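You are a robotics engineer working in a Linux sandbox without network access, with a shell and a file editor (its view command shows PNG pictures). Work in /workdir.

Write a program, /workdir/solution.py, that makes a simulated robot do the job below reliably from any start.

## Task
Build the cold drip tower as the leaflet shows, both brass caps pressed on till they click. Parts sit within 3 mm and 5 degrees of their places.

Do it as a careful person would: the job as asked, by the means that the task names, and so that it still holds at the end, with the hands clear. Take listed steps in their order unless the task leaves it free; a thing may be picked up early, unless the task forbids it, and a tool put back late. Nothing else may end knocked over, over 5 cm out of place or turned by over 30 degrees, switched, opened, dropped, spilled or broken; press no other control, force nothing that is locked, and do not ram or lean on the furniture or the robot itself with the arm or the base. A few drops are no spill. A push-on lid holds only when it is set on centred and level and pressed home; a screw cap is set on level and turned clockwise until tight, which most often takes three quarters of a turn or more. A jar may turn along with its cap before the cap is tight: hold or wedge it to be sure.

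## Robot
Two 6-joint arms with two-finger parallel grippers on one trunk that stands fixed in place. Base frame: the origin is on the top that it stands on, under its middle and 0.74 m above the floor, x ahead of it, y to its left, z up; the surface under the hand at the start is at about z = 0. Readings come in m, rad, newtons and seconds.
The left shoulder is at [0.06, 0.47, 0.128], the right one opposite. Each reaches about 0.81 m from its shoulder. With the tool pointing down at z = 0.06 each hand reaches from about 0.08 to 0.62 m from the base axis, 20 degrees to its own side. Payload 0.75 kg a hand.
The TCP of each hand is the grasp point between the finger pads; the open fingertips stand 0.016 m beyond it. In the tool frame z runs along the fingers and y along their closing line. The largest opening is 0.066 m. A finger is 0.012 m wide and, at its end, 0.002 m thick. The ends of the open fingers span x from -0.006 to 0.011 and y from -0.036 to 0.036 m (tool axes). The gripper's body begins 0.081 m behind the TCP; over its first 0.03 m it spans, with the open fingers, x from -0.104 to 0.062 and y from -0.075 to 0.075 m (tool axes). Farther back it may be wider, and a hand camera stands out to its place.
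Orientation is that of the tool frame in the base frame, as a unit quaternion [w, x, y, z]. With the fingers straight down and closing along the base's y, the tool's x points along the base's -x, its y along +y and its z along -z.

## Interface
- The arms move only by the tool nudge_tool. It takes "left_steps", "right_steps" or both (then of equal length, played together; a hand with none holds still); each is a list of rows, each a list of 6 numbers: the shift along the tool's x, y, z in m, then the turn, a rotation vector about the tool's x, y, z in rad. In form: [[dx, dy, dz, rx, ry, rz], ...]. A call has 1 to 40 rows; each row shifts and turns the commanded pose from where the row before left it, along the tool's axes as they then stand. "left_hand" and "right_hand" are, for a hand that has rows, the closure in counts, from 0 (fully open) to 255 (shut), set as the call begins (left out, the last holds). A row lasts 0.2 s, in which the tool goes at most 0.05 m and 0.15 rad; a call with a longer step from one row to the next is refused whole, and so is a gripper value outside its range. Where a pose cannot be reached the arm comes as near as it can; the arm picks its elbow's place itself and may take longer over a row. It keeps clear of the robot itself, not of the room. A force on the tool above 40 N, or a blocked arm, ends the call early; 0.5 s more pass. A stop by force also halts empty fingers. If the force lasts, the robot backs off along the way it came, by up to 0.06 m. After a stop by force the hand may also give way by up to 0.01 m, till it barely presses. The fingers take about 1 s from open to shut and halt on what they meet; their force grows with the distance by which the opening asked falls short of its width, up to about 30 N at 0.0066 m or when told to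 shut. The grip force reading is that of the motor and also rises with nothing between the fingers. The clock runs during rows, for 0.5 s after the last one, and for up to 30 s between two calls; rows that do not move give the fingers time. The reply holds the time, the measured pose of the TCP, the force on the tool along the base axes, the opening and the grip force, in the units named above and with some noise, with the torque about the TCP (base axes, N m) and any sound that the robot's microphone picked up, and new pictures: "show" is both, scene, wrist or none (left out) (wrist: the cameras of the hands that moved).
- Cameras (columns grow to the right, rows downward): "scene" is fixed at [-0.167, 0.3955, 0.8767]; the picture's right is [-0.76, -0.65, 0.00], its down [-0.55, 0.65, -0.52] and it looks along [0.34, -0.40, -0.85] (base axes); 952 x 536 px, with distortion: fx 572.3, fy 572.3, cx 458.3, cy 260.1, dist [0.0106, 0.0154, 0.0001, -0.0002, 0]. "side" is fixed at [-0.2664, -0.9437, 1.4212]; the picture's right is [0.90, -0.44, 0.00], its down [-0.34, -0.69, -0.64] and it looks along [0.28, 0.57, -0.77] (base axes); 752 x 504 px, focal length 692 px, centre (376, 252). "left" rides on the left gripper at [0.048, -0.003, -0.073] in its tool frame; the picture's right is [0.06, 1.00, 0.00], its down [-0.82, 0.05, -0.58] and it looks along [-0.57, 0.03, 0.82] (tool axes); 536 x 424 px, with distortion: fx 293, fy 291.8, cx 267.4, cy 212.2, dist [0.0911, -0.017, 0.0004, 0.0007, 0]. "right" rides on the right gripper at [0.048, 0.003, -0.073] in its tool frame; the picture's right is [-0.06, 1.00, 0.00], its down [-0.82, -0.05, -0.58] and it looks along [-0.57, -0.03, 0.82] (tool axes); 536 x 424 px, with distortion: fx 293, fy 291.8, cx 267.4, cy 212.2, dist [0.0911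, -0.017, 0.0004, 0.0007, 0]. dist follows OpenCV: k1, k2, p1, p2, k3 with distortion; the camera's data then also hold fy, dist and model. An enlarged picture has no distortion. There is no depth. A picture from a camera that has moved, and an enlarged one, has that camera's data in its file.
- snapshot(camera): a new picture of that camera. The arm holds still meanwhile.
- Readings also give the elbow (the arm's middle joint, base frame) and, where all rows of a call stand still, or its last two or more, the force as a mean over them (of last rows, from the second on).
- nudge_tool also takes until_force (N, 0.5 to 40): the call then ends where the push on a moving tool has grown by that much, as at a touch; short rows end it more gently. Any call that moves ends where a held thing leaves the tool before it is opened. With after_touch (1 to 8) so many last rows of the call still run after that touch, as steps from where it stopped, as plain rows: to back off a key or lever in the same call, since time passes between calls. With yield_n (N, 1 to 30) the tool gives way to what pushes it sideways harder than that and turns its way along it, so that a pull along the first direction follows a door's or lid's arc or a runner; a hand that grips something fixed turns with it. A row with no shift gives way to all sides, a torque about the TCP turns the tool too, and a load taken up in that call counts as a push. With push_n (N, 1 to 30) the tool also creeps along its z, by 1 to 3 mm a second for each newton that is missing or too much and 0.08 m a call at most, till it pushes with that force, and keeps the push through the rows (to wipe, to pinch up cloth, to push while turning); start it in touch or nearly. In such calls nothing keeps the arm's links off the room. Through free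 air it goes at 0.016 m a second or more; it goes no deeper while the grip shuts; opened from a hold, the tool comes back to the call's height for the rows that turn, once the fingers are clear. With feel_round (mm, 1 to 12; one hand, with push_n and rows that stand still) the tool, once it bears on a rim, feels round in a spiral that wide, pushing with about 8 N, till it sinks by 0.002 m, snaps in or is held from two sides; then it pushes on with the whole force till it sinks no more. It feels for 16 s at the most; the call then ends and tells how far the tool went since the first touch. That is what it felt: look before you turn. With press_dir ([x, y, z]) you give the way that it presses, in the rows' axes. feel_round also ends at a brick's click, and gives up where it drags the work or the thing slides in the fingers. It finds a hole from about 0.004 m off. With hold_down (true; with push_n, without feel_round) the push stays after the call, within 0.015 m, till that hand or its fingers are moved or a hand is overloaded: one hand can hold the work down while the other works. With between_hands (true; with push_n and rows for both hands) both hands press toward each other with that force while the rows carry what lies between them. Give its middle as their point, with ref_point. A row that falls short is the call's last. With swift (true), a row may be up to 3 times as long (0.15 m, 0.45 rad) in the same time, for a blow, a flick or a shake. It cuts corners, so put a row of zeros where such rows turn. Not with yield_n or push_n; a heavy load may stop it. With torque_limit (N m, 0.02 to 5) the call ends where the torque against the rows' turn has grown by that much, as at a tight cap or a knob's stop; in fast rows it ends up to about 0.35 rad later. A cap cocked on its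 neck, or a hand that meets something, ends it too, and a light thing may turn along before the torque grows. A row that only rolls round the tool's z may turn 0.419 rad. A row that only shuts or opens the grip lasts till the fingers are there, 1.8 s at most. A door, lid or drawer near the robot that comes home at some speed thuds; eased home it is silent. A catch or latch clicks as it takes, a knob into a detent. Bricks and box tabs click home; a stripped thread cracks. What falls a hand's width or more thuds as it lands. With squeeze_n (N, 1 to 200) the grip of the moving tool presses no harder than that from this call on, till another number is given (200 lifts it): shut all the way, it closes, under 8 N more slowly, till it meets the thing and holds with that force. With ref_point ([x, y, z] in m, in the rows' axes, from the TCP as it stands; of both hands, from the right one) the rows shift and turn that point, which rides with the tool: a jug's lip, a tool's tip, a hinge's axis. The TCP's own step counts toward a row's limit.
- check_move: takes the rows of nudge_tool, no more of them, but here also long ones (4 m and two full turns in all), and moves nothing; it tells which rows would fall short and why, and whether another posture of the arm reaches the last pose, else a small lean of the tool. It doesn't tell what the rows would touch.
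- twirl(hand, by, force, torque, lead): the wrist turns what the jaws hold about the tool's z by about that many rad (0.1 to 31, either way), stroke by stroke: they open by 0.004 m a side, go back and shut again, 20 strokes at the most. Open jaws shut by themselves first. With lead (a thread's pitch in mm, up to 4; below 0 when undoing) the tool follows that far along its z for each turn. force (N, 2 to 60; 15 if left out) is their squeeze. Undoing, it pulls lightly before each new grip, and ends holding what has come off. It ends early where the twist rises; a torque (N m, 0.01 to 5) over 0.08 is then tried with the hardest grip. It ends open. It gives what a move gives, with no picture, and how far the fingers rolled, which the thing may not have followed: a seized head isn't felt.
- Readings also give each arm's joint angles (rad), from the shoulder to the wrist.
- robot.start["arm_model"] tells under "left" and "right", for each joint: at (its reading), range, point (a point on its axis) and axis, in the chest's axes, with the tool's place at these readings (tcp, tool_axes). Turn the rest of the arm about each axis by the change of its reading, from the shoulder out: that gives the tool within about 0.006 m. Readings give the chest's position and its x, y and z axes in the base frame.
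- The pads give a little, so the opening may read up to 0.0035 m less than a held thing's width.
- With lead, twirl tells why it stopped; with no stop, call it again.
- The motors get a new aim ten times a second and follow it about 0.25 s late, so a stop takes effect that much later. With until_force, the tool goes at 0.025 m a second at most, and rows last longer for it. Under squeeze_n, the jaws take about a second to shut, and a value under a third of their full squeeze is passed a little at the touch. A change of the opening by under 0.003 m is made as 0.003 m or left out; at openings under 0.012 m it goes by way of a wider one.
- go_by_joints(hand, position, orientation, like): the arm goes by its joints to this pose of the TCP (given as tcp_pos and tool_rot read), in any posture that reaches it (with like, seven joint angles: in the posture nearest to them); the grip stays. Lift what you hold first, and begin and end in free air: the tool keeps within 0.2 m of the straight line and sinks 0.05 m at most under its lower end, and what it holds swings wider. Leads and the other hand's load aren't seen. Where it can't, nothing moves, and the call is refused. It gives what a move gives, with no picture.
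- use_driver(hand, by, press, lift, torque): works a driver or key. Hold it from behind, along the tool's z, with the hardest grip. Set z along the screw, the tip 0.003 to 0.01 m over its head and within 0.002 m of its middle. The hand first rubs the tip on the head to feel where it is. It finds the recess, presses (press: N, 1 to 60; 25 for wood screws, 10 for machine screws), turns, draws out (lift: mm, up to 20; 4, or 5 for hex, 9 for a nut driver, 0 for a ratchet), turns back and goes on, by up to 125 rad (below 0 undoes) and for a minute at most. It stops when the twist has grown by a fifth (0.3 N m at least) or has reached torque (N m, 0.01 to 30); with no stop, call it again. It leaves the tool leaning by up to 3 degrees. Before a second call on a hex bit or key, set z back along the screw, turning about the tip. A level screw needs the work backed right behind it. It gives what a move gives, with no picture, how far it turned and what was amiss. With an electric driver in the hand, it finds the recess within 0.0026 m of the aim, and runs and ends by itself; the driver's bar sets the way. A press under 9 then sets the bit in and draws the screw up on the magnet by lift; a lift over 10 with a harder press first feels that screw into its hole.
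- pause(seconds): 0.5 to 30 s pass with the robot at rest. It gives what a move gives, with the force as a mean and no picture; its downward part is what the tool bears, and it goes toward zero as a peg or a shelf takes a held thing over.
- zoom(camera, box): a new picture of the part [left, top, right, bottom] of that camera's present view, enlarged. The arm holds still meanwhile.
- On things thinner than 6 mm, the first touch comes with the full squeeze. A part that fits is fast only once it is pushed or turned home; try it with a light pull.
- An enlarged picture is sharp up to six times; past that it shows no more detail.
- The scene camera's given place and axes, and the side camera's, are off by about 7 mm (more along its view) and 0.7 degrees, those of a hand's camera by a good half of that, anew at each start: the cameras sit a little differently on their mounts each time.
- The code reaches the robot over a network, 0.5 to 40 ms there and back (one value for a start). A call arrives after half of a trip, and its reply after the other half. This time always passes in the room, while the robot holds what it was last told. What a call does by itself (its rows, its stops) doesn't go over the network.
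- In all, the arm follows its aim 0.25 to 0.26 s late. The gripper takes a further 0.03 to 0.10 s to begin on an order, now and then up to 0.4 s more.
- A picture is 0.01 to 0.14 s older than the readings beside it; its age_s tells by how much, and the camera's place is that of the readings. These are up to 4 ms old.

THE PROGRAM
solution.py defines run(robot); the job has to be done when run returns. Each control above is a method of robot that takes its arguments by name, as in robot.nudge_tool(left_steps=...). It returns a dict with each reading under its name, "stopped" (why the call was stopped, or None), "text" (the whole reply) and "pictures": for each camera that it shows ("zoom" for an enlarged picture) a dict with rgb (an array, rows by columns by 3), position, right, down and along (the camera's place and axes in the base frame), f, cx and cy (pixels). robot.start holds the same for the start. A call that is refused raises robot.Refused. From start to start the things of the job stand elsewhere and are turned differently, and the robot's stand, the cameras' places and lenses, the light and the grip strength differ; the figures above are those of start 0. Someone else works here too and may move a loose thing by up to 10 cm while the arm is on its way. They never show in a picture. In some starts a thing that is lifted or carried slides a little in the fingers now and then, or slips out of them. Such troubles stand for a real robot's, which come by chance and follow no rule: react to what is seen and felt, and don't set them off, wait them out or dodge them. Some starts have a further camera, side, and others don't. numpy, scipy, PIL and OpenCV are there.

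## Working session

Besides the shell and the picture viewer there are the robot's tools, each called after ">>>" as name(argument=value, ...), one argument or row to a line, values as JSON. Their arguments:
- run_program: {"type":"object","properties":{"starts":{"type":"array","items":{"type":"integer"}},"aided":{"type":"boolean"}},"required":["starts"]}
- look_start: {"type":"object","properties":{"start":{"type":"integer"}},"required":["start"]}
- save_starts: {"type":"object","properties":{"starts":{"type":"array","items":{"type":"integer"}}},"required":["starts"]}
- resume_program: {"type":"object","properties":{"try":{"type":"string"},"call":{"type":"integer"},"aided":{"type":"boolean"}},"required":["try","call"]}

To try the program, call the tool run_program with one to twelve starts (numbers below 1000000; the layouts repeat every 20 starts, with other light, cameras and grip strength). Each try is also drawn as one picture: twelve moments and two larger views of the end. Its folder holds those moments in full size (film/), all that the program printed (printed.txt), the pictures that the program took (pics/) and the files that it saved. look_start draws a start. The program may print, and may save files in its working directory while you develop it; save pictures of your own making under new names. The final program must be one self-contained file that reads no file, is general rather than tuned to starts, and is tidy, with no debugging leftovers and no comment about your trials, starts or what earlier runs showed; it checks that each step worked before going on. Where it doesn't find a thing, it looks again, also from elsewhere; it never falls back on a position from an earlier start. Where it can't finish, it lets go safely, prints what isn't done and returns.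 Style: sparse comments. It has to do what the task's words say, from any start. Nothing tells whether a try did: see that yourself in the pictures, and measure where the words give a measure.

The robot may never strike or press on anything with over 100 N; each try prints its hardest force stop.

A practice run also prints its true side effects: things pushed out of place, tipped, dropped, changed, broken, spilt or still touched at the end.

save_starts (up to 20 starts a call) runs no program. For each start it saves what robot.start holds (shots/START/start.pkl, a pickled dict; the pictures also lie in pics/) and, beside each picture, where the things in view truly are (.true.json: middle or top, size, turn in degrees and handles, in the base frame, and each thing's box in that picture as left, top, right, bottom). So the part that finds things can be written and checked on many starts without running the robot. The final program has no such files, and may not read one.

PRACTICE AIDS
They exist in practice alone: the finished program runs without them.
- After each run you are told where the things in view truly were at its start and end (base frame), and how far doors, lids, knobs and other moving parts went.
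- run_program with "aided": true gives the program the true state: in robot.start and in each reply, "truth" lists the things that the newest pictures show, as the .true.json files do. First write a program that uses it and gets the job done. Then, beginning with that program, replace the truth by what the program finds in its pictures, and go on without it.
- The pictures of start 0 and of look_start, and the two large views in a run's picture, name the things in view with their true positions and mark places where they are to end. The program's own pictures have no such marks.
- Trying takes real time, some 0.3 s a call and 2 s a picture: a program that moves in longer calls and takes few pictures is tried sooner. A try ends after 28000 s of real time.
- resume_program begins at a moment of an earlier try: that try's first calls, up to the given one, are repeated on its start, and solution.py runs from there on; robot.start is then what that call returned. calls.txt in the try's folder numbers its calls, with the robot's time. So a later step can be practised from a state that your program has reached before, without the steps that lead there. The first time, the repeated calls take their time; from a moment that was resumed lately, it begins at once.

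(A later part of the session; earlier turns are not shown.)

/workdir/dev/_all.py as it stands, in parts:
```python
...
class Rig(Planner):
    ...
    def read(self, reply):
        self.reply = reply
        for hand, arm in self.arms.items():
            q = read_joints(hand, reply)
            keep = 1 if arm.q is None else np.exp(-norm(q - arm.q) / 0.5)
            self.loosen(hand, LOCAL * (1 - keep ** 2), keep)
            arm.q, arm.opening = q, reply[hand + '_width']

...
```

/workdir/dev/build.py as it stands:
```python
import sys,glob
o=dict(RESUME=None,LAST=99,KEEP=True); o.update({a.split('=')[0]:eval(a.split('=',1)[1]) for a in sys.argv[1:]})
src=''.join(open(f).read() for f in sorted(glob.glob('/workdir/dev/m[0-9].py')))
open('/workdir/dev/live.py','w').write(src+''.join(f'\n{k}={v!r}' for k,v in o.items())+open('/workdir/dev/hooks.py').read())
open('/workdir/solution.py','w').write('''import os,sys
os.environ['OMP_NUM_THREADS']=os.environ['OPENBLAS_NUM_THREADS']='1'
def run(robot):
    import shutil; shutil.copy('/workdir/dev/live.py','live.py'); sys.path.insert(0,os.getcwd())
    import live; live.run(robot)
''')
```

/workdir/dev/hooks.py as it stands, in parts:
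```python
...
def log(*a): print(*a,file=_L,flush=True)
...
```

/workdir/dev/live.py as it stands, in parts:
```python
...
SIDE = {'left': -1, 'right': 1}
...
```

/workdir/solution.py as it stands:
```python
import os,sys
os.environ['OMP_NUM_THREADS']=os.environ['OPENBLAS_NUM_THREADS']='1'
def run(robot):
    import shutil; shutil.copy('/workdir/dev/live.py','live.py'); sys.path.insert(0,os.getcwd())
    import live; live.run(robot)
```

```bash
cd /workdir/dev; cat m7.py hooks.py
```

```text
# Handling a part

STIFFNESS = np.array([200, 200, 350, 60, 130, 60])


class Hands(Scout):
    def holds(self, hand, thing):
        return -5 * MM < self.arms[hand].opening - GRIPS[thing.kind][0] * MM < 2.5 * MM

    def attach(self, hand, thing):
        """The closed fingers have centred the thing between them."""
        H = inv(self.tcp(hand)) @ self.where(thing)
        pad = np.array([4, 0, 16 - GRIPS[thing.kind][2]]) * MM
        held = apply(inv(H), pad) * [bool(thing.shape.slabs), 0, 1]
        if thing.shape.slabs:
            turn = np.cross(H[:3, 1], [0, np.sign(H[1, 1]), 0])
        else:
            turn = np.cross(H[:3, 2], H[:3, 2] * [1, 0, 1])
            H = H @ pose(R=about(2, np.arctan2(-H[1, 0], H[1, 1])))
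        R = rot(turn) @ H[:3, :3]
        H = pose(apply(H, held) * [1, 0, 1] - R @ held, R)
        A = adjoint(inv(H) @ pose(pad))
        self.set(thing, H, A @ spread([1.2, 0.5, 1.2], [1, 2.5, 1]) @ A.T, hand)
        self.arms[hand].load = thing

    def watch(self, hand, hands=SIDE):
        """Looks, and allows for the held thing having slid between the fingers."""
        thing = self.arms[hand].load
        A = adjoint(inv(self.where(thing)) @ pose([0.004, 0, 0.01]))
        self.look(hands, [(thing, A @ spread([3, 0.5, 3], [1.5, 8, 1.5]) @ A.T)])

    def take(self, hand, thing, G):
        planned = self.where(thing)
        self.travel(hand, self.solve(hand, backed(planned @ G, [BACK, 0])), OPEN)
        for distance, doubt in ((22 * MM, 3), (0, 1.5)):
            self.look([hand], [(thing, jiggle(thing, doubt, doubt))])
            if not self.present(thing):
                self.lose(thing)
                raise Trouble(f'the {thing.kind} is not where it was')
            if norm(apply(self.where(thing), thing.shape.middle) - apply(planned, thing.shape.middle)) > 6 * MM:
                raise Trouble(f'the {thing.kind} has shifted')
            self.settle(thing)
            self.glide(hand, backed(self.where(thing) @ G, [distance])[0], 8 * MM if distance else 5 * MM,
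                       **jaws(hand, gaping(thing.kind)))
        for _ in range(2):
            if norm(gap(self.tcp(hand), self.where(thing) @ G)[:3]) > 1.2 * MM:
                self.glide(hand, self.where(thing) @ G)
        self.grip(hand, 0)
        if not self.holds(hand, thing):
            self.lose(thing)
            raise Trouble(f'the {thing.kind} is not in the grip')
        self.taken = self.where(thing), self.tcp(hand)
        self.attach(hand, thing)
        self.glide(hand, shifted(self.tcp(hand), UP * RISE))

    def offset(self, hand, seat):
        """Pose of the held thing from its seat."""
        return inv(seat) @ self.tcp(hand) @ self.where(self.arms[hand].load)

    def over(self, hand, seat, spots):
        """Poses of the tool that hold the thing upright at these spots over its seat."""
        thing, R = self.arms[hand].load, upright(self.offset(hand, seat))[:3, :3]
        if thing.shape.slabs:
            R = about(2, np.pi * (R[0, 0] < 0))
        return seat @ pose(spots, R) @ inv(self.where(thing))

    def steer(self, hand, seat, height, **options):
        self.glide(hand, self.over(hand, seat, UP * height), 5 * MM, **options)
        return self.offset(hand, seat)[2, 3]

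    def stir(self, hand, seat, height, radius):
        """Bears down lightly while going round in a circle."""
        angles = np.linspace(0, 2 * np.pi, 9)[1:] + self.rng.uniform(0, 2 * np.pi)
        spots = np.r_[np.c_[radius * np.cos(angles), radius * np.sin(angles), np.full(8, height)], [UP * height]]
        self.follow({hand: self.solve(hand, self.over(hand, seat, spots))}, learn=False)
        return self.offset(hand, seat)[2, 3]

    def sink(self, hand, seat, gate, height):
        """Lowers the held thing through a gate to this height over its seat, feeling round where it catches."""
        now, tries = self.offset(hand, seat)[2, 3], 0
        while now > height + (1.2 if tries < 2 else 2.5) * MM and tries < 7:
            if tries == 3:
                self.watch(hand)
                now = self.offset(hand, seat)[2, 3]
            before, stride = now, 6 * MM if now > gate - 3 * MM else 10 * MM
            if tries:
                now = self.stir(hand, seat, max(now - 3.5 * MM, height - 2 * MM), (0.4 + 0.4 * tries) * MM)
            else:
                now = self.steer(hand, seat, max(now - stride, height - 1.5 * MM), learn=False)
            tries = 0 if now < before - 1.5 * MM else tries + 1
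        return now < height + 3.5 * MM

    def press(self, hand, seat):
        """Pushes the held cap down from the shoulder till it clicks, with each joint braced for its share."""
        arm = self.arms[hand]
        q, levers, height = arm.q, -jacobian(arm.side, arm.q)[2], self.offset(hand, seat)[2, 3]
        way = np.eye(6)[1]
        for force in (6, 11, 16, 21, 26, 31):
            if not self.clicked:
                self.send({hand: arm.rows([q + arm.lag(q, way) + way * height / levers[1] + force * levers / STIFFNESS])})
        arm.way = np.zeros(6)
        self.send({hand: arm.rows(np.linspace(arm.aim, arm.q + arm.lag(arm.q, arm.way), 4)[1:])})

    def release(self, hand, parent=None):
        arm, thing = self.arms[hand], self.arms[hand].load
        T = self.tcp(hand) @ self.where(thing)
        self.grip(hand, min(GRIPS[thing.kind][0] * MM + 12 * MM, OPEN))
        arm.load = None
        self.set(thing, inv(self.where(parent)) @ T if parent else T, jiggle(thing, 1.5, 2), parent)
        with contextlib.suppress(Trouble):
            self.glide(hand, backed(self.tcp(hand), [BACK])[0], 12 * MM)

    def posture(self, hand, goals, entry):
        """The best pose of the tool for setting the held thing on the first goal it can, and the postures round it."""
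        thing = self.arms[hand].load
        for goal in goals:
            places = spins(thing, goal) @ inv(self.where(thing))
            tolls = self.place_toll(hand, thing, places, entry)
            if np.isfinite(tolls.min()):
                T = places[tolls.argmin()]
                return T, self.solve(hand, np.concatenate([raised(T, [entry + RISE, 0]), backed(T, [BACK])]))
        raise Trouble(f'there is no way to set down the {thing.kind}')

    def refuges(self, thing):
        """Where to put the held thing back: as it stood, on a free place, or as it now lies in the hand."""
        home, T = self.taken
        if home[2, 3] < 25 * MM and thing.shape.height < 70 * MM:
            yield home
        yield from itertools.islice(self.havens(thing), 60)
        T = T @ self.where(thing)
        yield shifted(T, UP * (apply(home, thing.shape.skin)[:, 2].min() - apply(T, thing.shape.skin)[:, 2].min()))

    def set_down(self, hand, goals):
        thing = self.arms[hand].load
        self.watch(hand, [hand])
        T, q = self.posture(hand, (shifted(goal, UP * 2 * MM) for goal in goals), 0)
        goal = T @ self.where(thing)
        self.travel(hand, q)
        self.watch(hand, [hand])
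        for height, learn in ((8 * MM, True), (-3 * MM, False)):
            self.glide(hand, shifted(goal, UP * height) @ inv(self.where(thing)), 5 * MM, learn=learn)
        self.release(hand)
        self.look([hand], [(thing, jiggle(thing, 3, 4))])
        if not self.present(thing):
            self.lose(thing)

    def rise(self, hand, height):
        """Goes straight up, or as nearly so as the arm can."""
        T, side = self.tcp(hand), SIDE[hand]
        inward = (shoulder(side) - T[:3, 3]) * [1, 1, 0]
        for share, drift in itertools.product((1, 0.5), (0, 0.5, 1.5)):
            goal = shifted(T, share * height * (UP + drift * inward))
            if np.isfinite(strain(self.solve(hand, goal))):
                return self.glide(hand, goal)

    def recover(self, hand):
        """Puts back what the hand holds and lifts it clear."""
        arm = self.arms[hand]
        for attempt in range(5):
            with contextlib.suppress(Trouble):
                if arm.load:
                    self.grip(hand, 0)
                if arm.load and self.holds(hand, arm.load) and attempt < 3:
                    self.rise(hand, 70 * MM)
                    self.set_down(hand, self.refuges(arm.load))
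                elif arm.load:
                    self.lose(arm.load)
                    arm.load = None
                self.grip(hand, max(arm.opening, 30 * MM))
                return self.rise(hand, max(0.15 - self.tcp(hand)[2, 3], 40 * MM))


# The job

# Kind, distance from the middle, height of the seat, what centres it, and the heights over the seat at which it enters
STEPS = [
    ('carafe', 0, 14, 'base', [6]),
    ('white lid', 0, 68, 'carafe', [6]),
    ('dark post', 72, 20, 'base', [13]),
    ('deck', 0, 104, 'dark post', [23]),
    ('chamber', 0, 102, 'deck', [12]),
    ('plunger', 0, 118, 'chamber', [38]),
    ('black lid', 0, 150, 'chamber', [22, 6]),
    ('pale post', 72, 114, 'dark post', [13]),
    ('deck', 0, 184, 'pale post', [23]),
    ('cap', 72, 194, 'pale post', [13]),
    ('glass', 0, 182, 'deck', [12]),
    ('needle', 0, 178, 'glass', [64, 8]),
    ('blue lid', 0, 236, 'glass', [24, 6]),
]


class Slot:
    """A place in the tower."""

    def __init__(self, kind, x, z, carriers, gates):
        self.kind, self.carriers, self.gates = kind, carriers, np.array(gates) * MM
        self.spot, self.thing = np.array([x, 0, z]) * MM, None


class Job(Hands):
    def lay_out(self):
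        """The slots in the leaflet's order; of a pair, the one farther from the parts comes first."""
        slots, base = [], self.where(self.base)
        for kind, x, z, carrier, gates in STEPS:
            near = shoulder(-np.sign(sum(self.where(t)[1, 3] for t in self.things if t.kind == kind)))
            far = 1 if base[:3, 0] @ (base[:3, 3] - near) > 0 else -1
            for side in (far, -far)[:1 + bool(x)]:
                under = [s for s in slots if s.kind == carrier and s.spot[0] * side * x >= 0]
                slots.append(Slot(kind, side * x, z, under[-1 - (kind == 'deck'):], gates))
        return slots

    def seat(self, slot):
        """Where the slot's part belongs, as the parts under it stand."""
        base = self.where(self.base)
        tops = np.array([apply(inv(base) @ self.where(s.thing), UP * s.thing.shape.height) for s in slot.carriers])
        spot, yaw = slot.spot.copy(), 0
        if slot.carriers:
            spot[:2] = tops[:, :2].mean(0)
        if len(slot.carriers) == 2:
            yaw = np.arctan((tops[0, 1] - tops[1, 1]) / (tops[0, 0] - tops[1, 0]))
        return base @ pose(spot, about(2, yaw))

    def choose(self, slot):
        """The part for a slot, the hand and grip, and a stopover if there is no direct way."""
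        parts, seat, entry = self.loose([slot.kind]), self.seat(slot), slot.gates[0]
        if not parts:
            raise Trouble('it is not seen')
        options = [(*self.grasp(part, self.where(part), seat, entry), None) for part in parts]
        costs = np.array([option[0] for option in options])
        if slot.kind == 'deck' and len(parts) == 2:
            upper = shifted(seat, UP * 80 * MM)
            costs += [min(self.grasp(part, self.where(part), upper, entry)[0], 20) for part in parts[::-1]]
        if not np.isfinite(costs).any():
            options = [self.stopover(part, seat, entry) for part in parts]
            costs = np.array([option[0] for option in options])
        if not np.isfinite(costs).any():
            for part in parts:
                self.lose(part)
            raise Trouble('there is no way to take it')
        return parts[costs.argmin()], *options[costs.argmin()][1:]

    def carry(self, hand, slot):
        """Brings the held thing over its slot, and the other hand's camera beside it."""
        T, q = self.posture(hand, [self.seat(slot)], slot.gates[0])
        target = self.seat(slot)[:3, 3] + UP * slot.gates[-1]
        bearing = ((T @ mount(SIDE[hand]))[:3, 3] - target)[:2]
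        post = self.lookout(other(hand), target, self.bulk(hand, np.r_[q, [self.arms[hand].q]]),
                            lambda bearings: 2.5 * (bearings @ bearing / norm(bearing) + 0.35) ** 2)
        self.travel(other(hand), rest_posture(other(hand)) if post is None else post, OPEN)
        self.travel(hand, q)
        self.watch(hand)
        if not self.present(*self.tower()):
            self.stale = True
            raise Trouble('the tower is not where it was')

    def insert(self, hand, slot):
        cap, self.clicked = slot.kind == 'cap', False
        for above in (14 * MM, 5 * MM):
            self.steer(hand, self.seat(slot), slot.gates[0] + above)
        try:
            for gate, height in zip(slot.gates, list(slot.gates[1:] + 5 * MM) + [3 * MM * cap]):
                self.watch(hand)
                if not self.sink(hand, self.seat(slot), gate, height):
                    raise Trouble('it does not go in')
            if cap:
                self.press(hand, self.seat(slot))
        except Trouble:
            if not (cap and self.clicked):
                raise
        if cap and not self.clicked:
            raise Trouble('it does not click')

    def sits(self, slot, thing):
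        E = inv(self.seat(slot)) @ self.where(thing)
        return abs(E[2, 3]) < 2 * MM and norm(E[:2, 3]) < 4 * MM and lean(E) < 3.5

    def adopt(self, slot, thing):
        """Counts the thing as built in; from now on it goes with the base."""
        base, seat = inv(self.where(self.base)), self.seat(slot)
        if thing.parent is None:
            self.set(thing, base @ self.where(thing), jiggle(thing, 1, 1), self.base)
        T = base @ seat @ pose(R=upright(inv(seat) @ self.where(thing))[:3, :3])
        self.pin_down(thing, T, [0.7, 0.7, 0.2], [0.15, 0.15, 99])
        slot.thing = thing

    def inspect(self, slot, thing):
        for part in self.tower()[1:]:
            self.loosen(part, jiggle(part, [0.3, 0.3, 0.05], 0.1))
        self.look(SIDE, [(thing, jiggle(thing, 2, 3))])
        if slot.kind == 'cap' or (self.present(thing) and self.sits(slot, thing)):
            return self.adopt(slot, thing)
        if self.present(thing):
            self.set(thing, self.where(thing), jiggle(thing, 1, 1))
        else:
            self.lose(thing)
        raise Trouble('it does not sit right')

    def fill(self, slot):
        """One go at building a part in; it may end with the part at a stopover."""
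        if self.stale or not self.loose([slot.kind]):
            self.rescan(self.hand, [(slot.kind, self.seat(slot))])
        for thing in self.loose([slot.kind]):
            if slot.kind != 'cap' and self.sits(slot, thing):
                return self.adopt(slot, thing)
        thing, self.hand, G, stopover = self.choose(slot)
        self.take(self.hand, thing, G)
        if stopover is not None:
            return self.set_down(self.hand, [stopover])
        self.carry(self.hand, slot)
        self.insert(self.hand, slot)
        self.release(self.hand, self.base)
        self.inspect(slot, thing)

    def build(self):
        """Builds the tower; returns the kinds of the parts that are not in place."""
        self.hand = 'left'
        if not any(self.survey(lower) for lower in (0, 0.02, 0.04)):
            raise Trouble('the base and the parts are not seen')
        self.slots = self.lay_out()
        for slot in self.slots:
            for _ in range(10):
                try:
                    if slot.thing is None:
                        self.fill(slot)
                except Trouble as trouble:
                    print(f'{slot.kind}: {trouble}')
                    self.recover(self.hand)
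            if slot.thing is None:
                break
        return self.review()

    def review(self):
        """Looks the tower over and takes the hands away."""
        views = []
        for hand in SIDE:
            with contextlib.suppress(Trouble):
                views += self.circle(hand)
        for hand in SIDE:
            with contextlib.suppress(Trouble):
                self.travel(hand, rest_posture(hand))
        self.seen = self.fit(views, self.things)[1]
        return [slot.kind for slot in self.slots if slot.thing is None or not self.present(slot.thing)]


def run(robot):
    job = Job(robot)
    try:
        undone = job.build()
        print('Not in place: ' + ', '.join(undone) if undone else 'The tower is built and both caps have clicked.')
    except (Trouble, robot.Refused) as trouble:
        print(f'The tower is not finished: {trouble}')
        with contextlib.suppress(robot.Refused):
            job.recover(job.hand)

# ---- development hooks
import pickle,time,os,traceback
_L=open('log.txt','w'); _N=[0]
def log(*a): print(*a,file=_L,flush=True)
def f1(v,k=1e3): return '['+' '.join(f'{x*k:.1f}' for x in np.ravel(v))+']'
class Spy:
    def __init__(s,r): s.r=r; s.start=r.start; s.n=0; s.Refused=r.Refused
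    def __getattr__(s,name):
        def f(**k):
            s.n+=1; r=getattr(s.r,name)(**k)
            snd=[l for l in r.get('text','').split('\n') if any(w in l.lower() for w in ('sound','click','thud','heard','left the','slip'))]
            if snd or r.get('stopped'): log('   !!',s.n,name,r.get('stopped'),snd)
            return r
        return f
def wrap(cls,name,before=None,after=None):
    f=getattr(cls,name)
    def g(self,*a,**k):
        if before: before(self,*a,**k)
        r=f(self,*a,**k)
        if after: after(self,r,*a,**k)
        return r
    setattr(cls,name,g)
def _look(self,views,hands,doubts=()):
    _N[0]+=1; cur=getattr(self,'cur',None); txt=''
    ims=[]
    for v in views:
        im=(255*(cv2.resize(np.ascontiguousarray(v.rgb[:,:,::-1]),None,fx=1.5,fy=1.5,interpolation=cv2.INTER_CUBIC)/255.)**0.7).astype(np.uint8)
        for s in self.seen:
            if s.view is v:
                for p in (s.u+.5)*1.5-.5: cv2.circle(im,(int(p[0]*8),int(p[1]*8)),5,(0,255,0) if s.support>0.25 else (0,0,255),-1,cv2.LINE_AA,3)
        ims.append(im)
    cv2.imwrite(f'l{_N[0]:03d}.jpg',np.hstack(ims),[1,88])
    if KEEP: pickle.dump((self.x,self.P,self.span,self.things,[(v.hand,cv2.imencode('.png',v.rgb)[1],v.f,v.centre,v.stance,v.whole[::1].tobytes() if 0 else None) for v in views]),open(f'l{_N[0]:03d}.pkl','wb'))
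    for h,a in self.arms.items():
        if a.load:
            H=self.where(a.load); txt+=f' inhand {f1(H[:3,3])} ax {f1(H[:3,2],57.3)}'
            if cur is not None: E=self.offset(h,self.seat(cur)); txt+=f' off {f1(E[:3,3])} {f1(E[:2,2],57.3)}' if norm(E[:2,3])<0.03 else ''
    log(f'  look {_N[0]} c{self.robot.n} t{self.reply["clock"]:.0f}',txt,' '.join(f'{s.view.hand[0]}:{s.thing.kind.replace(" ","")[:6]}{s.support:.2f}' for s in self.seen if s.support<0.25 or (cur is not None and s.thing.kind==cur.kind)))
wrap(Rig,'look',after=_look)
def _steer(self,r,hand,seat,h,*a,**k): E=self.offset(hand,seat); log(f'   {"stir" if a else "steer"} {f1(h)} {f1(a) if a else ""} -> {f1(E[:3,3])} {f1(E[:2,2],57.3)} F {f1(self.reply[hand+"_ft_force"],1)}')
wrap(Job,'steer',after=_steer); wrap(Job,'stir',after=_steer)
wrap(Job,'rescan',before=lambda s,*a:log(' RESCAN',s.missing()),after=lambda s,r,*a:log(' rescanned; missing',s.missing(),[(t.kind,f1(s.where(t)[:3,3]),round(lean(s.where(t)))) for t in s.loose()]))
wrap(Job,'survey',after=lambda s,r,l:log('missing',s.missing(),'base',f1(s.where(s.base)[:3,3]),[(t.kind,f1(s.where(t)[:3,3]),round(lean(s.where(t)))) for t in s.loose() if lean(s.where(t))>3]))
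def _take(self,hand,thing,G): log(f' take {hand} {thing.kind} at {f1(self.where(thing)[:3,3])} lean {lean(self.where(thing)):.0f} tilt {np.arccos(np.clip(-G[2,2],-1,1)):.2f}')
wrap(Job,'take',before=_take)
wrap(Job,'attach',after=lambda s,r,h,t: log(f'  gripped width {s.arms[h].opening*1e3:.1f} force {s.reply[h+"_finger_force"]} inhand {f1(s.where(t)[:3,3])} ax {f1(s.where(t)[:3,2],57.3)}'))
def _fill(self,slot):
    if getattr(self,'cur',None) is not slot:
        self.cur=slot; r=self.robot; self.robot=None; seen=self.seen; self.seen=[]; rep=self.reply; self.reply={k:v for k,v in rep.items() if k!='pictures'}
        pickle.dump((self,_N[0]),open(f'state{self.slots.index(slot)}.pkl','wb')); self.robot=r; self.seen=seen
        log(f'FILL {self.slots.index(slot)} {slot.kind} call {r.n} cpu {time.process_time():.0f}')
    if self.slots.index(slot)>=LAST: raise StopIteration
wrap(Job,'fill',before=_fill)
def sup(s,t):
    S=[x for x in s.seen if x.thing is t]; return np.average([x.support for x in S],weights=[len(x.X) for x in S]) if S else -1
def _sits(s,r,slot,t):
    E=inv(s.seat(slot))@s.where(t)
    if norm(E[:3,3])<0.04: log(' SITS',r,slot.kind,f1(E[:3,3]),round(lean(E),1),f'{sup(s,t):.2f}')
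wrap(Job,'sits',after=_sits)
wrap(Job,'review',after=lambda s,r:log('REVIEW',r,' '.join(f'{x.kind[:5]}{sup(s,x.thing):.2f}' for x in s.slots if x.thing)))
wrap(Job,'press',after=lambda s,r,h,seat:log('   pressed',s.clicked,f1(s.offset(h,seat)[:3,3])))
wrap(Job,'lookout',after=lambda s,r,*a:r is None and log('  NO LOOKOUT'))
def _finder(name):
    wrap(Job,name,after=lambda s,r,t,*a:hasattr(s,'slots') and log('   ',name,t.kind,f'{r[0]:.2f}',r[1] is not None and (f1(r[1][:3,3]),round(lean(r[1])))))
_finder('find'); _finder('probe')
_init=Trouble.__init__
def _tr(self,msg): _init(self,msg); log('  TROUBLE',msg[:110])
Trouble.__init__=_tr
_run=run
def run(robot):
    cv2.setNumThreads(1)
    if RESUME:
        def init(job,spy):
            old,_N[0]=pickle.load(open(RESUME[0],'rb')); job.__dict__.update(old.__dict__); job.robot=spy; spy.n=RESUME[1]; job.read(robot.start)
            for t in job.things: t.shape=SHAPES[t.kind]
            job.survey=lambda l:True; job.lay_out=lambda:old.slots
        def getstate(job): return {k:v for k,v in job.__dict__.items() if k not in ('survey','lay_out')}
        Job.__init__=init; Job.__getstate__=getstate
    try: _run(Spy(robot))
    except StopIteration: pass
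    except Exception: log(traceback.format_exc()); print(traceback.format_exc()[-300:])
```

```bash
cd /workdir; cat dev/m[1-7].py > solution.py; python3 -c "import solution; print('ok')"; python3 -m pyflakes solution.py 2>/dev/null; wc solution.py
```

```text
ok
 1765 10833 86111 solution.py
```

>>> run_program(
  starts=[43,45,48,49],
)

```text
start 43: the program ran to its end; ended at 751 s after 473 calls; force stops 0; side effects: none; picture: runs/015_start43/film.png
truly, at the start (base frame, m): drip tower base middle [0.338, -0.024, 0.017], turned -44.0 degrees; long dark post middle [0.368, 0.33, 0.064], turned -90.0 degrees; short pale post middle [0.368, -0.31, 0.057], turned -90.0 degrees; wooden deck middle [0.436, 0.265, 0.015], turned -90.0 degrees; long dark post middle [0.368, 0.27, 0.064], turned -90.0 degrees; short pale post middle [0.368, -0.37, 0.057], turned -90.0 degrees; wooden deck middle [0.474, -0.383, 0.014], turned -60.0 degrees; glass carafe middle [0.337, 0.146, 0.04], turned 26.0 degrees; white carafe lid middle [0.253, 0.17, 0.017], turned -90.0 degrees; amber coffee chamber middle [0.303, 0.43, 0.024], turned 1.0 degrees; filter plunger middle [0.293, 0.245, 0.037], turned -90.0 degrees; black chamber lid middle [0.182, 0.236, 0.009], turned -118.0 degrees; blue water glass middle [0.163, -0.144, 0.03], turned 116.0 degrees; drip needle middle [0.261, -0.411, 0.041], turned -54.0 degrees; blue lid middle [0.296, -0.224, 0.017], turned -118.0 degrees; brass cap middle [0.436, 0.142, 0.021], turned -90.0 degrees
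truly, at the end (base frame, m): drip tower base middle [0.338, -0.024, 0.017], turned -44.0 degrees; long dark post middle [0.287, 0.026, 0.074], turned -125.0 degrees; short pale post middle [0.39, -0.074, 0.161], turned -60.0 degrees; wooden deck middle [0.339, -0.024, 0.189], turned -44.0 degrees; long dark post middle [0.39, -0.074, 0.074], turned -143.0 degrees; short pale post middle [0.287, 0.026, 0.161], turned -30.0 degrees; wooden deck middle [0.338, -0.024, 0.109], turned 136.0 degrees; glass carafe middle [0.338, -0.023, 0.044], turned 10.0 degrees; white carafe lid middle [0.339, -0.024, 0.075], turned -110.0 degrees; amber coffee chamber middle [0.338, -0.024, 0.129], turned 142.0 degrees; filter plunger middle [0.337, -0.024, 0.145], turned -77.0 degrees; black chamber lid middle [0.338, -0.024, 0.157], turned -9.0 degrees; blue water glass middle [0.339, -0.025, 0.212], turned 46.0 degrees; drip needle middle [0.339, -0.026, 0.219], turned 66.0 degrees; blue lid middle [0.338, -0.025, 0.243], turned -64.0 degrees; brass cap middle [0.287, 0.026, 0.205], turned -128.0 degrees
cap: it does not click
The tower is built and both caps have clicked.

start 45: the program ran to its end; ended at 390 s after 244 calls; force stops 0; side effects: none; picture: runs/015_start45/film.png
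truly, at the start (base frame, m): drip tower base middle [0.305, -0.037, 0.017], turned 89.0 degrees; long dark post middle [0.368, 0.33, 0.064], turned -90.0 degrees; short pale post middle [0.368, -0.31, 0.057], turned -90.0 degrees; wooden deck middle [0.436, 0.265, 0.015], turned -90.0 degrees; long dark post middle [0.368, 0.27, 0.064], turned -90.0 degrees; short pale post middle [0.368, -0.37, 0.057], turned -90.0 degrees; wooden deck middle [0.48, -0.399, 0.011], turned 60.0 degrees; glass carafe middle [0.363, 0.17, 0.04], turned -90.0 degrees; white carafe lid middle [0.258, 0.132, 0.017], turned 47.0 degrees; amber coffee chamber middle [0.228, 0.431, 0.024], turned 0.0 degrees; filter plunger middle [0.308, 0.312, 0.037], turned -25.0 degrees; black chamber lid middle [0.183, 0.304, 0.009], turned -45.0 degrees; blue water glass middle [0.173, -0.142, 0.03], turned -64.0 degrees; drip needle middle [0.337, -0.232, 0.051], turned -11.0 degrees; blue lid middle [0.263, -0.404, 0.017], turned 134.0 degrees; brass cap middle [0.436, 0.142, 0.021], turned -90.0 degrees
truly, at the end (base frame, m): drip tower base middle [0.305, -0.037, 0.017], turned 89.0 degrees; long dark post middle [0.303, -0.109, 0.074], turned -156.0 degrees; short pale post middle [0.368, -0.31, 0.057], turned -90.0 degrees; wooden deck middle [0.305, -0.037, 0.109], turned -91.0 degrees; long dark post middle [0.307, 0.035, 0.074], turned -113.0 degrees; short pale post middle [0.368, -0.37, 0.057], turned -90.0 degrees; wooden deck middle [0.48, -0.399, 0.011], turned 60.0 degrees; glass carafe middle [0.305, -0.037, 0.044], turned -99.0 degrees; white carafe lid middle [0.305, -0.037, 0.075], turned 9.0 degrees; amber coffee chamber middle [0.228, 0.431, 0.024], turned 0.0 degrees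; filter plunger middle [0.308, 0.312, 0.037], turned -25.0 degrees; black chamber lid middle [0.183, 0.304, 0.009], turned -45.0 degrees; blue water glass middle [0.173, -0.142, 0.03], turned -64.0 degrees; drip needle middle [0.337, -0.232, 0.051], turned -11.0 degrees; blue lid middle [0.263, -0.404, 0.017], turned 134.0 degrees; brass cap middle [0.436, 0.142, 0.021], turned -90.0 degrees
chamber: the move was cut short: out of reach
chamber: the move was cut short: out of reach
chamber: the move was cut short: out of reach
chamber: the move was cut short: out of reach
chamber: the move was cut short: out of reach
chamber: the move was cut short: out of reach
chamber: the move was cut short: out of reach
chamber: the move was cut short: out of reach
chamber: the move was cut short: out of reach
chamber: the move was cut short: out of reach
Not in place: chamber, plunger, black lid, pale post, pale post, deck, cap, cap, glass, needle, blue lid

start 48: the program ran to its end; ended at 362 s after 224 calls; force stops 0; side effects: none; picture: runs/015_start48/film.png
truly, at the start (base frame, m): drip tower base middle [0.249, 0.031, 0.017], turned -42.0 degrees; long dark post middle [0.318, 0.38, 0.064], turned -90.0 degrees; short pale post middle [0.318, -0.26, 0.057], turned -90.0 degrees; wooden deck middle [0.407, 0.375, 0.015], turned -107.0 degrees; long dark post middle [0.318, 0.32, 0.064], turned -90.0 degrees; short pale post middle [0.318, -0.32, 0.057], turned -90.0 degrees; wooden deck middle [0.415, -0.336, 0.014], turned -91.0 degrees; glass carafe middle [0.287, 0.222, 0.04], turned -168.0 degrees; white carafe lid middle [0.174, 0.274, 0.017], turned 59.0 degrees; amber coffee chamber middle [0.221, 0.479, 0.024], turned 1.0 degrees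; filter plunger middle [0.243, 0.295, 0.037], turned -90.0 degrees; black chamber lid middle [0.101, 0.263, 0.007], turned -82.0 degrees; blue water glass middle [0.214, -0.128, 0.04], turned 31.0 degrees; drip needle middle [0.376, -0.113, 0.051], turned -55.0 degrees; blue lid middle [0.254, -0.261, 0.017], turned 75.0 degrees; brass cap middle [0.364, 0.212, 0.021], turned -95.0 degrees
truly, at the end (base frame, m): drip tower base middle [0.249, 0.031, 0.017], turned -42.0 degrees; long dark post middle [0.303, -0.016, 0.074], turned -130.0 degrees; short pale post middle [0.318, -0.26, 0.057], turned -90.0 degrees; wooden deck middle [0.406, 0.376, 0.015], turned -107.0 degrees; long dark post middle [0.196, 0.08, 0.074], turned -154.0 degrees; short pale post middle [0.318, -0.32, 0.057], turned -90.0 degrees; wooden deck middle [0.249, 0.032, 0.109], turned -42.0 degrees; glass carafe middle [0.249, 0.031, 0.044], turned 167.0 degrees; white carafe lid middle [0.248, 0.029, 0.075], turned 106.0 degrees; amber coffee chamber middle [0.221, 0.479, 0.024], turned 1.0 degrees; filter plunger middle [0.242, 0.295, 0.037], turned -90.0 degrees; black chamber lid middle [0.101, 0.263, 0.007], turned -82.0 degrees; blue water glass middle [0.214, -0.128, 0.04], turned 31.0 degrees; drip needle middle [0.376, -0.113, 0.051], turned -55.0 degrees; blue lid middle [0.254, -0.261, 0.017], turned 75.0 degrees; brass cap middle [0.363, 0.213, 0.021], turned -95.0 degrees
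chamber: the move was cut short: out of reach
chamber: the move was cut short: out of reach
chamber: the move was cut short: out of reach
chamber: the move was cut short: out of reach
chamber: the move was cut short: out of reach
chamber: the move was cut short: out of reach
chamber: the move was cut short: out of reach
chamber: the move was cut short: out of reach
chamber: the move was cut short: out of reach
chamber: the move was cut short: out of reach
Not in place: chamber, plunger, black lid, pale post, pale post, deck, cap, cap, glass, needle, blue lid

start 49: the program ran to its end; ended at 673 s after 436 calls; force stops 0; side effects: none; picture: runs/015_start49/film.png
truly, at the start (base frame, m): drip tower base middle [0.255, -0.027, 0.017], turned 46.0 degrees; long dark post middle [0.368, 0.33, 0.064], turned -90.0 degrees; short pale post middle [0.366, -0.307, 0.057], turned -88.0 degrees; wooden deck middle [0.436, 0.265, 0.015], turned -90.0 degrees; long dark post middle [0.368, 0.27, 0.064], turned -90.0 degrees; short pale post middle [0.368, -0.367, 0.057], turned -88.0 degrees; wooden deck middle [0.434, -0.3, 0.015], turned -88.0 degrees; glass carafe middle [0.355, 0.134, 0.04], turned -172.0 degrees; white carafe lid middle [0.225, 0.268, 0.017], turned -36.0 degrees; amber coffee chamber middle [0.306, 0.429, 0.024], turned 175.0 degrees; filter plunger middle [0.233, 0.348, 0.037], turned 84.0 degrees; black chamber lid middle [0.146, 0.263, 0.007], turned -65.0 degrees; blue water glass middle [0.263, -0.22, 0.04], turned -88.0 degrees; drip needle middle [0.381, -0.168, 0.051], turned 175.0 degrees; blue lid middle [0.282, -0.348, 0.017], turned 167.0 degrees; brass cap middle [0.331, 0.231, 0.021], turned 46.0 degrees
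truly, at the end (base frame, m): drip tower base middle [0.255, -0.027, 0.017], turned 46.0 degrees; long dark post middle [0.305, 0.025, 0.074], turned -123.0 degrees; short pale post middle [0.205, -0.08, 0.161], turned -35.0 degrees; wooden deck middle [0.255, -0.027, 0.109], turned -134.0 degrees; long dark post middle [0.205, -0.079, 0.074], turned 177.0 degrees; short pale post middle [0.305, 0.025, 0.161], turned -56.0 degrees; wooden deck middle [0.255, -0.027, 0.189], turned -134.0 degrees; glass carafe middle [0.256, -0.027, 0.044], turned -178.0 degrees; white carafe lid middle [0.256, -0.028, 0.075], turned -11.0 degrees; amber coffee chamber middle [0.256, -0.027, 0.129], turned -23.0 degrees; filter plunger middle [0.255, -0.027, 0.145], turned -32.0 degrees; black chamber lid middle [0.255, -0.027, 0.157], turned 15.0 degrees; blue water glass middle [0.256, -0.027, 0.212], turned -64.0 degrees; drip needle middle [0.255, -0.027, 0.219], turned 173.0 degrees; blue lid middle [0.256, -0.027, 0.243], turned 133.0 degrees; brass cap middle [0.305, 0.025, 0.205], turned -21.0 degrees
The tower is built and both caps have clicked.
```

```bash
cd /workdir/runs/015_start45; ls; tail -n 75 calls.txt | cut -c1-330
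```

```text
calls.txt
film
film.png
pics
printed.txt
solution.py
170 267.6 s go_by_joints
171 268.5 s nudge_tool
172 272.0 s nudge_tool
173 273.7 s nudge_tool
174 273.7 s snapshot
175 276.2 s nudge_tool
176 276.2 s snapshot
177 277.5 s nudge_tool
178 278.2 s go_by_joints
179 279.1 s nudge_tool
180 282.6 s nudge_tool
181 284.4 s nudge_tool
182 284.4 s snapshot
183 286.9 s nudge_tool
184 286.9 s snapshot
185 288.2 s nudge_tool
186 288.9 s go_by_joints
187 289.8 s nudge_tool
188 293.4 s nudge_tool
189 295.1 s nudge_tool
190 295.1 s snapshot
191 297.6 s nudge_tool
192 297.6 s snapshot
193 298.9 s nudge_tool
194 299.6 s go_by_joints
195 300.5 s nudge_tool
196 304.0 s nudge_tool
197 305.8 s nudge_tool
198 305.8 s snapshot
199 308.3 s nudge_tool
200 308.3 s snapshot
201 309.6 s nudge_tool
202 310.3 s go_by_joints
203 311.2 s nudge_tool
204 314.8 s nudge_tool
205 316.5 s nudge_tool
206 316.5 s snapshot
207 319.0 s nudge_tool
208 319.0 s snapshot
209 320.3 s nudge_tool
210 321.0 s go_by_joints
211 321.9 s nudge_tool
212 325.4 s nudge_tool
213 327.2 s nudge_tool
214 327.3 s snapshot
215 329.5 s nudge_tool
216 329.5 s snapshot
217 330.6 s nudge_tool
218 331.4 s go_by_joints
219 332.3 s nudge_tool
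220 335.8 s nudge_tool
221 337.6 s nudge_tool
222 337.6 s snapshot
223 340.1 s nudge_tool
224 340.1 s snapshot
225 341.4 s nudge_tool
226 342.1 s go_by_joints
227 343.0 s nudge_tool
228 346.6 s nudge_tool
229 349.1 s nudge_tool
230 357.4 s nudge_tool
231 357.4 s snapshot
232 361.6 s nudge_tool
233 361.6 s snapshot
234 366.7 s nudge_tool
235 366.7 s snapshot
236 372.3 s nudge_tool
237 375.5 s nudge_tool
238 375.5 s snapshot
239 381.0 s nudge_tool
240 381.0 s snapshot
241 384.0 s nudge_tool
242 384.0 s snapshot
243 385.4 s nudge_tool
244 390.4 s nudge_tool
```

View /workdir/runs/015_start45/film.png

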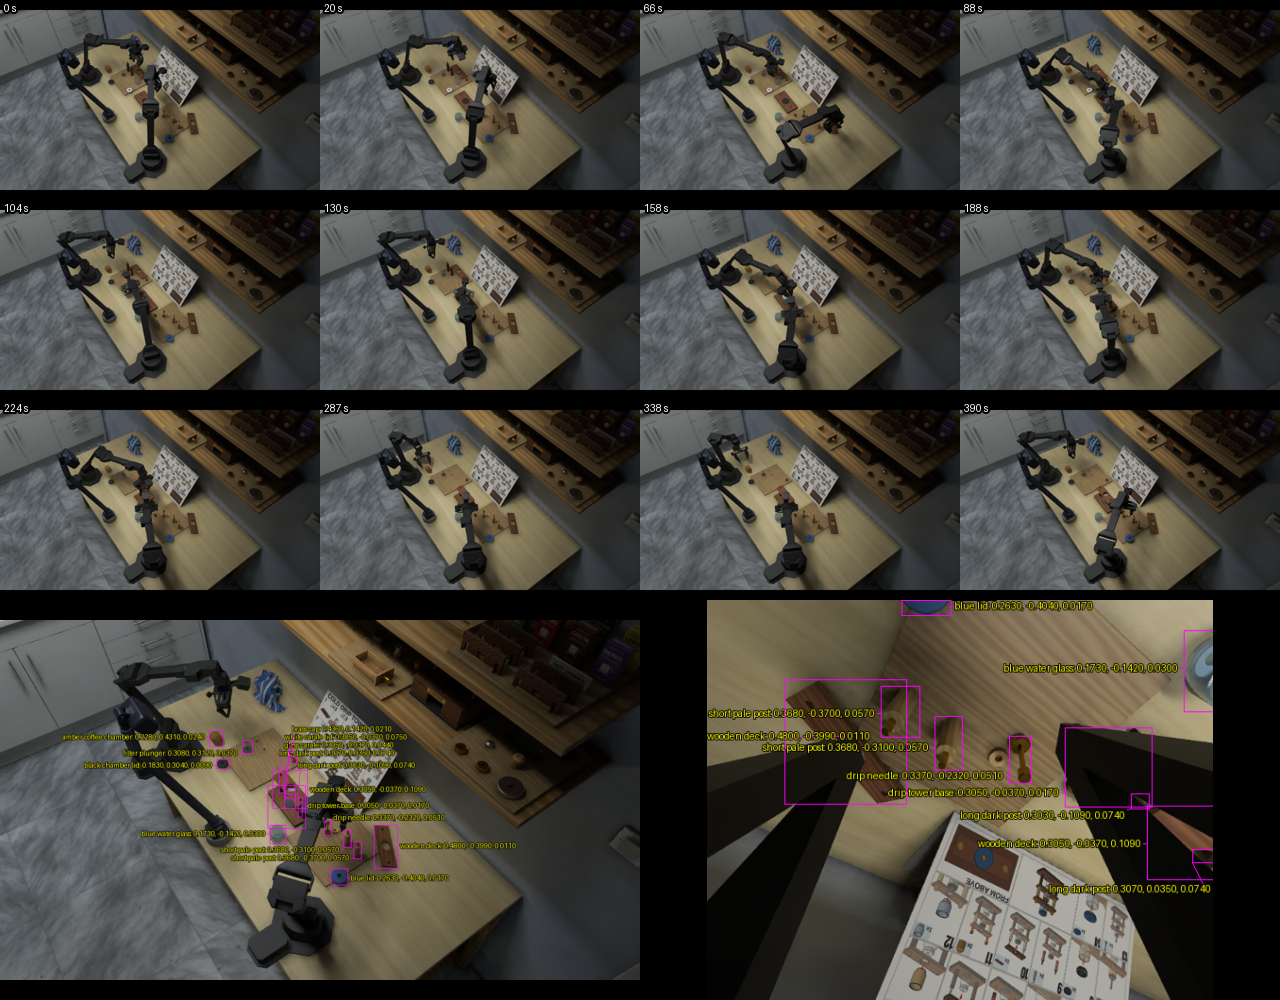

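```bash
cd /workdir/dev; grep -n "out of reach" bak1/*.py | head; grep -rn -i "out of reach" /workdir/runs/*/log.txt /workdir/runs/*/printed.txt 2>/dev/null | cut -c1-400 | grep -v "015_" | head -20; grep -rh "take left chamber" /workdir/runs/*/log.txt | sort | uniq | head -40
```

```text
bak1/m1.py:113:    """Joint angles for tool poses; NaN where they are out of reach."""
bak1/m5.py:102:            if self.reply['stopped'] or 'out of reach' in self.reply['text']:
bak1/m5.py:103:                why = self.reply['stopped'] or 'out of reach'
bak1/m5.py:123:            raise Trouble('a straight move is out of reach')
/workdir/runs/002_start7/printed.txt:64:right hand out of reach, approached as far as the arm can: row 12 (row 12: the arm is stretched; short by 0.03 m and 0.017 rad)
/workdir/runs/003_start11/printed.txt:11:left hand out of reach, approached as far as the arm can: row 19 (row 19: the arm would meet the robot's body; short by 0.01 m and 0.017 rad)
/workdir/runs/003_start3/printed.txt:11:left hand out of reach, approached as far as the arm can: row 20 (row 20: the arm would meet the robot's body; short by 0.014 m and 0.017 rad)
/workdir/runs/003_start5/printed.txt:11:left hand out of reach, approached as far as the arm can: row 22 (row 22: the arm would meet the robot's body; short by 0.014 m and 0.017 rad)
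/workdir/runs/003_start5/printed.txt:20:right hand out of reach, approached as far as the arm can: row 22 (row 22: the arm would meet the robot's body; short by 0.016 m and 0.035 rad)
/workdir/runs/003_start7/printed.txt:11:left hand out of reach, approached as far as the arm can: row 20 (row 20: the arm would meet the robot's body; short by 0.015 m and 0.035 rad)
/workdir/runs/007_start10/printed.txt:1:left None ["left hand out of reach, approached as far as the arm can: row 9 (row 9: the arm would meet the robot's body; short by 0.024 m and 0.105 rad)"]
/workdir/runs/007_start7/printed.txt:1:left None ["left hand out of reach, approached as far as the arm can: row 8 (row 8: the arm would meet the robot's body; short by 0.006 m and 0.035 rad)"]
/workdir/runs/009_start20/printed.txt:3:None ["left hand out of reach, approached as far as the arm can: row 4 (row 4: the arm would meet the robot's body; short by 0.008 m and 0.0 rad)"]
/workdir/runs/009_start20/printed.txt:4:None ["left hand out of reach, approached as far as the arm can: row 1 (row 1: the arm would meet the robot's body; short by 0.015 m and 0.017 rad)"]
/workdir/runs/009_start20/printed.txt:5:None ["left hand out of reach, approached as far as the arm can: row 1 (row 1: the arm would meet the robot's body; short by 0.02 m and 0.017 rad)"]
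/workdir/runs/009_start20/printed.txt:6:None ["left hand out of reach, approached as far as the arm can: row 1 (row 1: the arm would meet the robot's body; short by 0.012 m and 0.017 rad)"]
/workdir/runs/009_start20/printed.txt:7:None ["left hand out of reach, approached as far as the arm can: row 1 (row 1: the arm would meet the robot's body; short by 0.02 m and 0.035 rad)"]
/workdir/runs/009_start20/printed.txt:8:None ["left hand out of reach, approached as far as the arm can: row 1 (row 1: the arm would meet the robot's body; short by 0.014 m and 0.035 rad)"]
/workdir/runs/009_start20/printed.txt:9:None ["left hand out of reach, approached as far as the arm can: row 1 (row 1: the arm would meet the robot's body; short by 0.012 m and 0.017 rad)"]
/workdir/runs/009_start20/printed.txt:10:None ["left hand out of reach, approached as far as the arm can: row 1 (row 1: the arm would meet the robot's body; short by 0.006 m and 0.017 rad)"]
/workdir/runs/009_start20/printed.txt:11:None ["left hand out of reach, approached as far as the arm can: row 1 (row 1: the arm would meet the robot's body; short by 0.005 m and 0.017 rad)"]
/workdir/runs/009_start20/printed.txt:12:None ["left hand out of reach, approached as far as the arm can: row 2 (row 2: the arm would meet the robot's body; short by 0.024 m and 0.052 rad)"]
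/workdir/runs/009_start20/printed.txt:13:None ["left hand out of reach, approached as far as the arm can: row 1 (row 1: the arm would meet the robot's body; short by 0.021 m and 0.052 rad)"]
/workdir/runs/009_start20/printed.txt:14:None ["left hand out of reach, approached as far as the arm can: row 1 (row 1: the arm would meet the robot's body; short by 0.024 m and 0.07 rad)"]
 take left chamber at [211.8 335.0 9.9] lean 0 tilt 0.25
 take left chamber at [214.0 349.0 10.1] lean 0 tilt 0.50
 take left chamber at [252.6 346.8 23.6] lean 90 tilt 0.90
 take left chamber at [262.9 453.8 24.3] lean 91 tilt 0.90
 take left chamber at [263.5 450.1 24.2] lean 90 tilt 0.90
 take left chamber at [288.5 377.2 10.0] lean 0 tilt 0.25
 take left chamber at [290.2 360.0 10.0] lean 0 tilt 0.25
 take left chamber at [291.1 357.4 10.1] lean 0 tilt 0.25
 take left chamber at [293.3 327.5 10.0] lean 1 tilt 0.25
 take left chamber at [295.7 264.1 10.1] lean 0 tilt 0.50
 take left chamber at [296.2 322.3 10.1] lean 1 tilt 0.25
 take left chamber at [332.4 329.3 10.1] lean 0 tilt 0.25
```

```bash
cd /workdir/dev; python3 - <<'E'
s=open('hooks.py').read()
s=s.replace("('sound','click','thud','heard','left the','slip')","('sound','click','thud','heard','left the','slip','out of reach')")
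s=s.replace("log('   !!',s.n,name,r.get('stopped'),snd)","log('   !!',s.n,name,r.get('stopped'),snd,*[r.get(h+'_joint angles') for h in SIDE if h+' hand out' in r.get('text','')])")
open('hooks.py','w').write(s)
E
sed -n 1,40p /workdir/runs/009_start20/printed.txt | cut -c1-200 | tail -22; ls /workdir/runs | tr '\n' ' '; python3 build.py LAST=5 KEEP=False
```

```text
vm 2 True /workdir/runs/009_start20
0.07045173645019531
None ["left hand out of reach, approached as far as the arm can: row 4 (row 4: the arm would meet the robot's body; short by 0.008 m and 0.0 rad)"]
None ["left hand out of reach, approached as far as the arm can: row 1 (row 1: the arm would meet the robot's body; short by 0.015 m and 0.017 rad)"]
None ["left hand out of reach, approached as far as the arm can: row 1 (row 1: the arm would meet the robot's body; short by 0.02 m and 0.017 rad)"]
None ["left hand out of reach, approached as far as the arm can: row 1 (row 1: the arm would meet the robot's body; short by 0.012 m and 0.017 rad)"]
None ["left hand out of reach, approached as far as the arm can: row 1 (row 1: the arm would meet the robot's body; short by 0.02 m and 0.035 rad)"]
None ["left hand out of reach, approached as far as the arm can: row 1 (row 1: the arm would meet the robot's body; short by 0.014 m and 0.035 rad)"]
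None ["left hand out of reach, approached as far as the arm can: row 1 (row 1: the arm would meet the robot's body; short by 0.012 m and 0.017 rad)"]
None ["left hand out of reach, approached as far as the arm can: row 1 (row 1: the arm would meet the robot's body; short by 0.006 m and 0.017 rad)"]
None ["left hand out of reach, approached as far as the arm can: row 1 (row 1: the arm would meet the robot's body; short by 0.005 m and 0.017 rad)"]
None ["left hand out of reach, approached as far as the arm can: row 2 (row 2: the arm would meet the robot's body; short by 0.024 m and 0.052 rad)"]
None ["left hand out of reach, approached as far as the arm can: row 1 (row 1: the arm would meet the robot's body; short by 0.021 m and 0.052 rad)"]
None ["left hand out of reach, approached as far as the arm can: row 1 (row 1: the arm would meet the robot's body; short by 0.024 m and 0.07 rad)"]
None ["left hand out of reach, approached as far as the arm can: row 1 (row 1: the arm would meet the robot's body; short by 0.014 m and 0.035 rad)"]
None ["left hand out of reach, approached as far as the arm can: row 1 (row 1: the arm would meet the robot's body; short by 0.017 m and 0.052 rad)"]
None ["left hand out of reach, approached as far as the arm can: row 2 (row 2: the arm would meet the robot's body; short by 0.02 m and 0.035 rad)"]
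None ["left hand out of reach, approached as far as the arm can: row 2 (row 2: the arm would meet the robot's body; short by 0.004 m and 0.0 rad)"]
None ["left hand out of reach, approached as far as the arm can: row 2 (row 2: the arm would meet the robot's body; short by 0.023 m and 0.035 rad)"]
None ["left hand out of reach, approached as far as the arm can: row 2 (row 2: the arm would meet the robot's body; short by 0.028 m and 0.052 rad)"]
None ["left hand out of reach, approached as far as the arm can: row 3 (row 3: the arm would meet the robot's body; short by 0.01 m and 0.017 rad)"]
None ["left hand out of reach, approached as far as the arm can: row 2 (row 2: the arm would meet the robot's body; short by 0.016 m and 0.035 rad)"]
002_start7 003_start11 003_start3 003_start5 003_start7 004_start3 004_start7 005_start10 005_start17 005_start7 005_start9 006_start17 006_start7 007_start10 007_start7 008_start10 008_start7 009_start20 009_start21 009_start22 009_start23 009_start24 009_start25 009_start26 009_start27 009_start28 009_start29 010_start7 011_start30 011_start31 011_start32 011_start33 011_start34 011_start35 011_start36 011_start37 011_start38 011_start39 012_start24 012_start27 013_start44 013_start47 013_start50 013_start59 014_start40 014_start41 014_start42 014_start46 014_start52 014_start53 014_start57 014_start58 015_start43 015_start45 015_start48 015_start49 
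```

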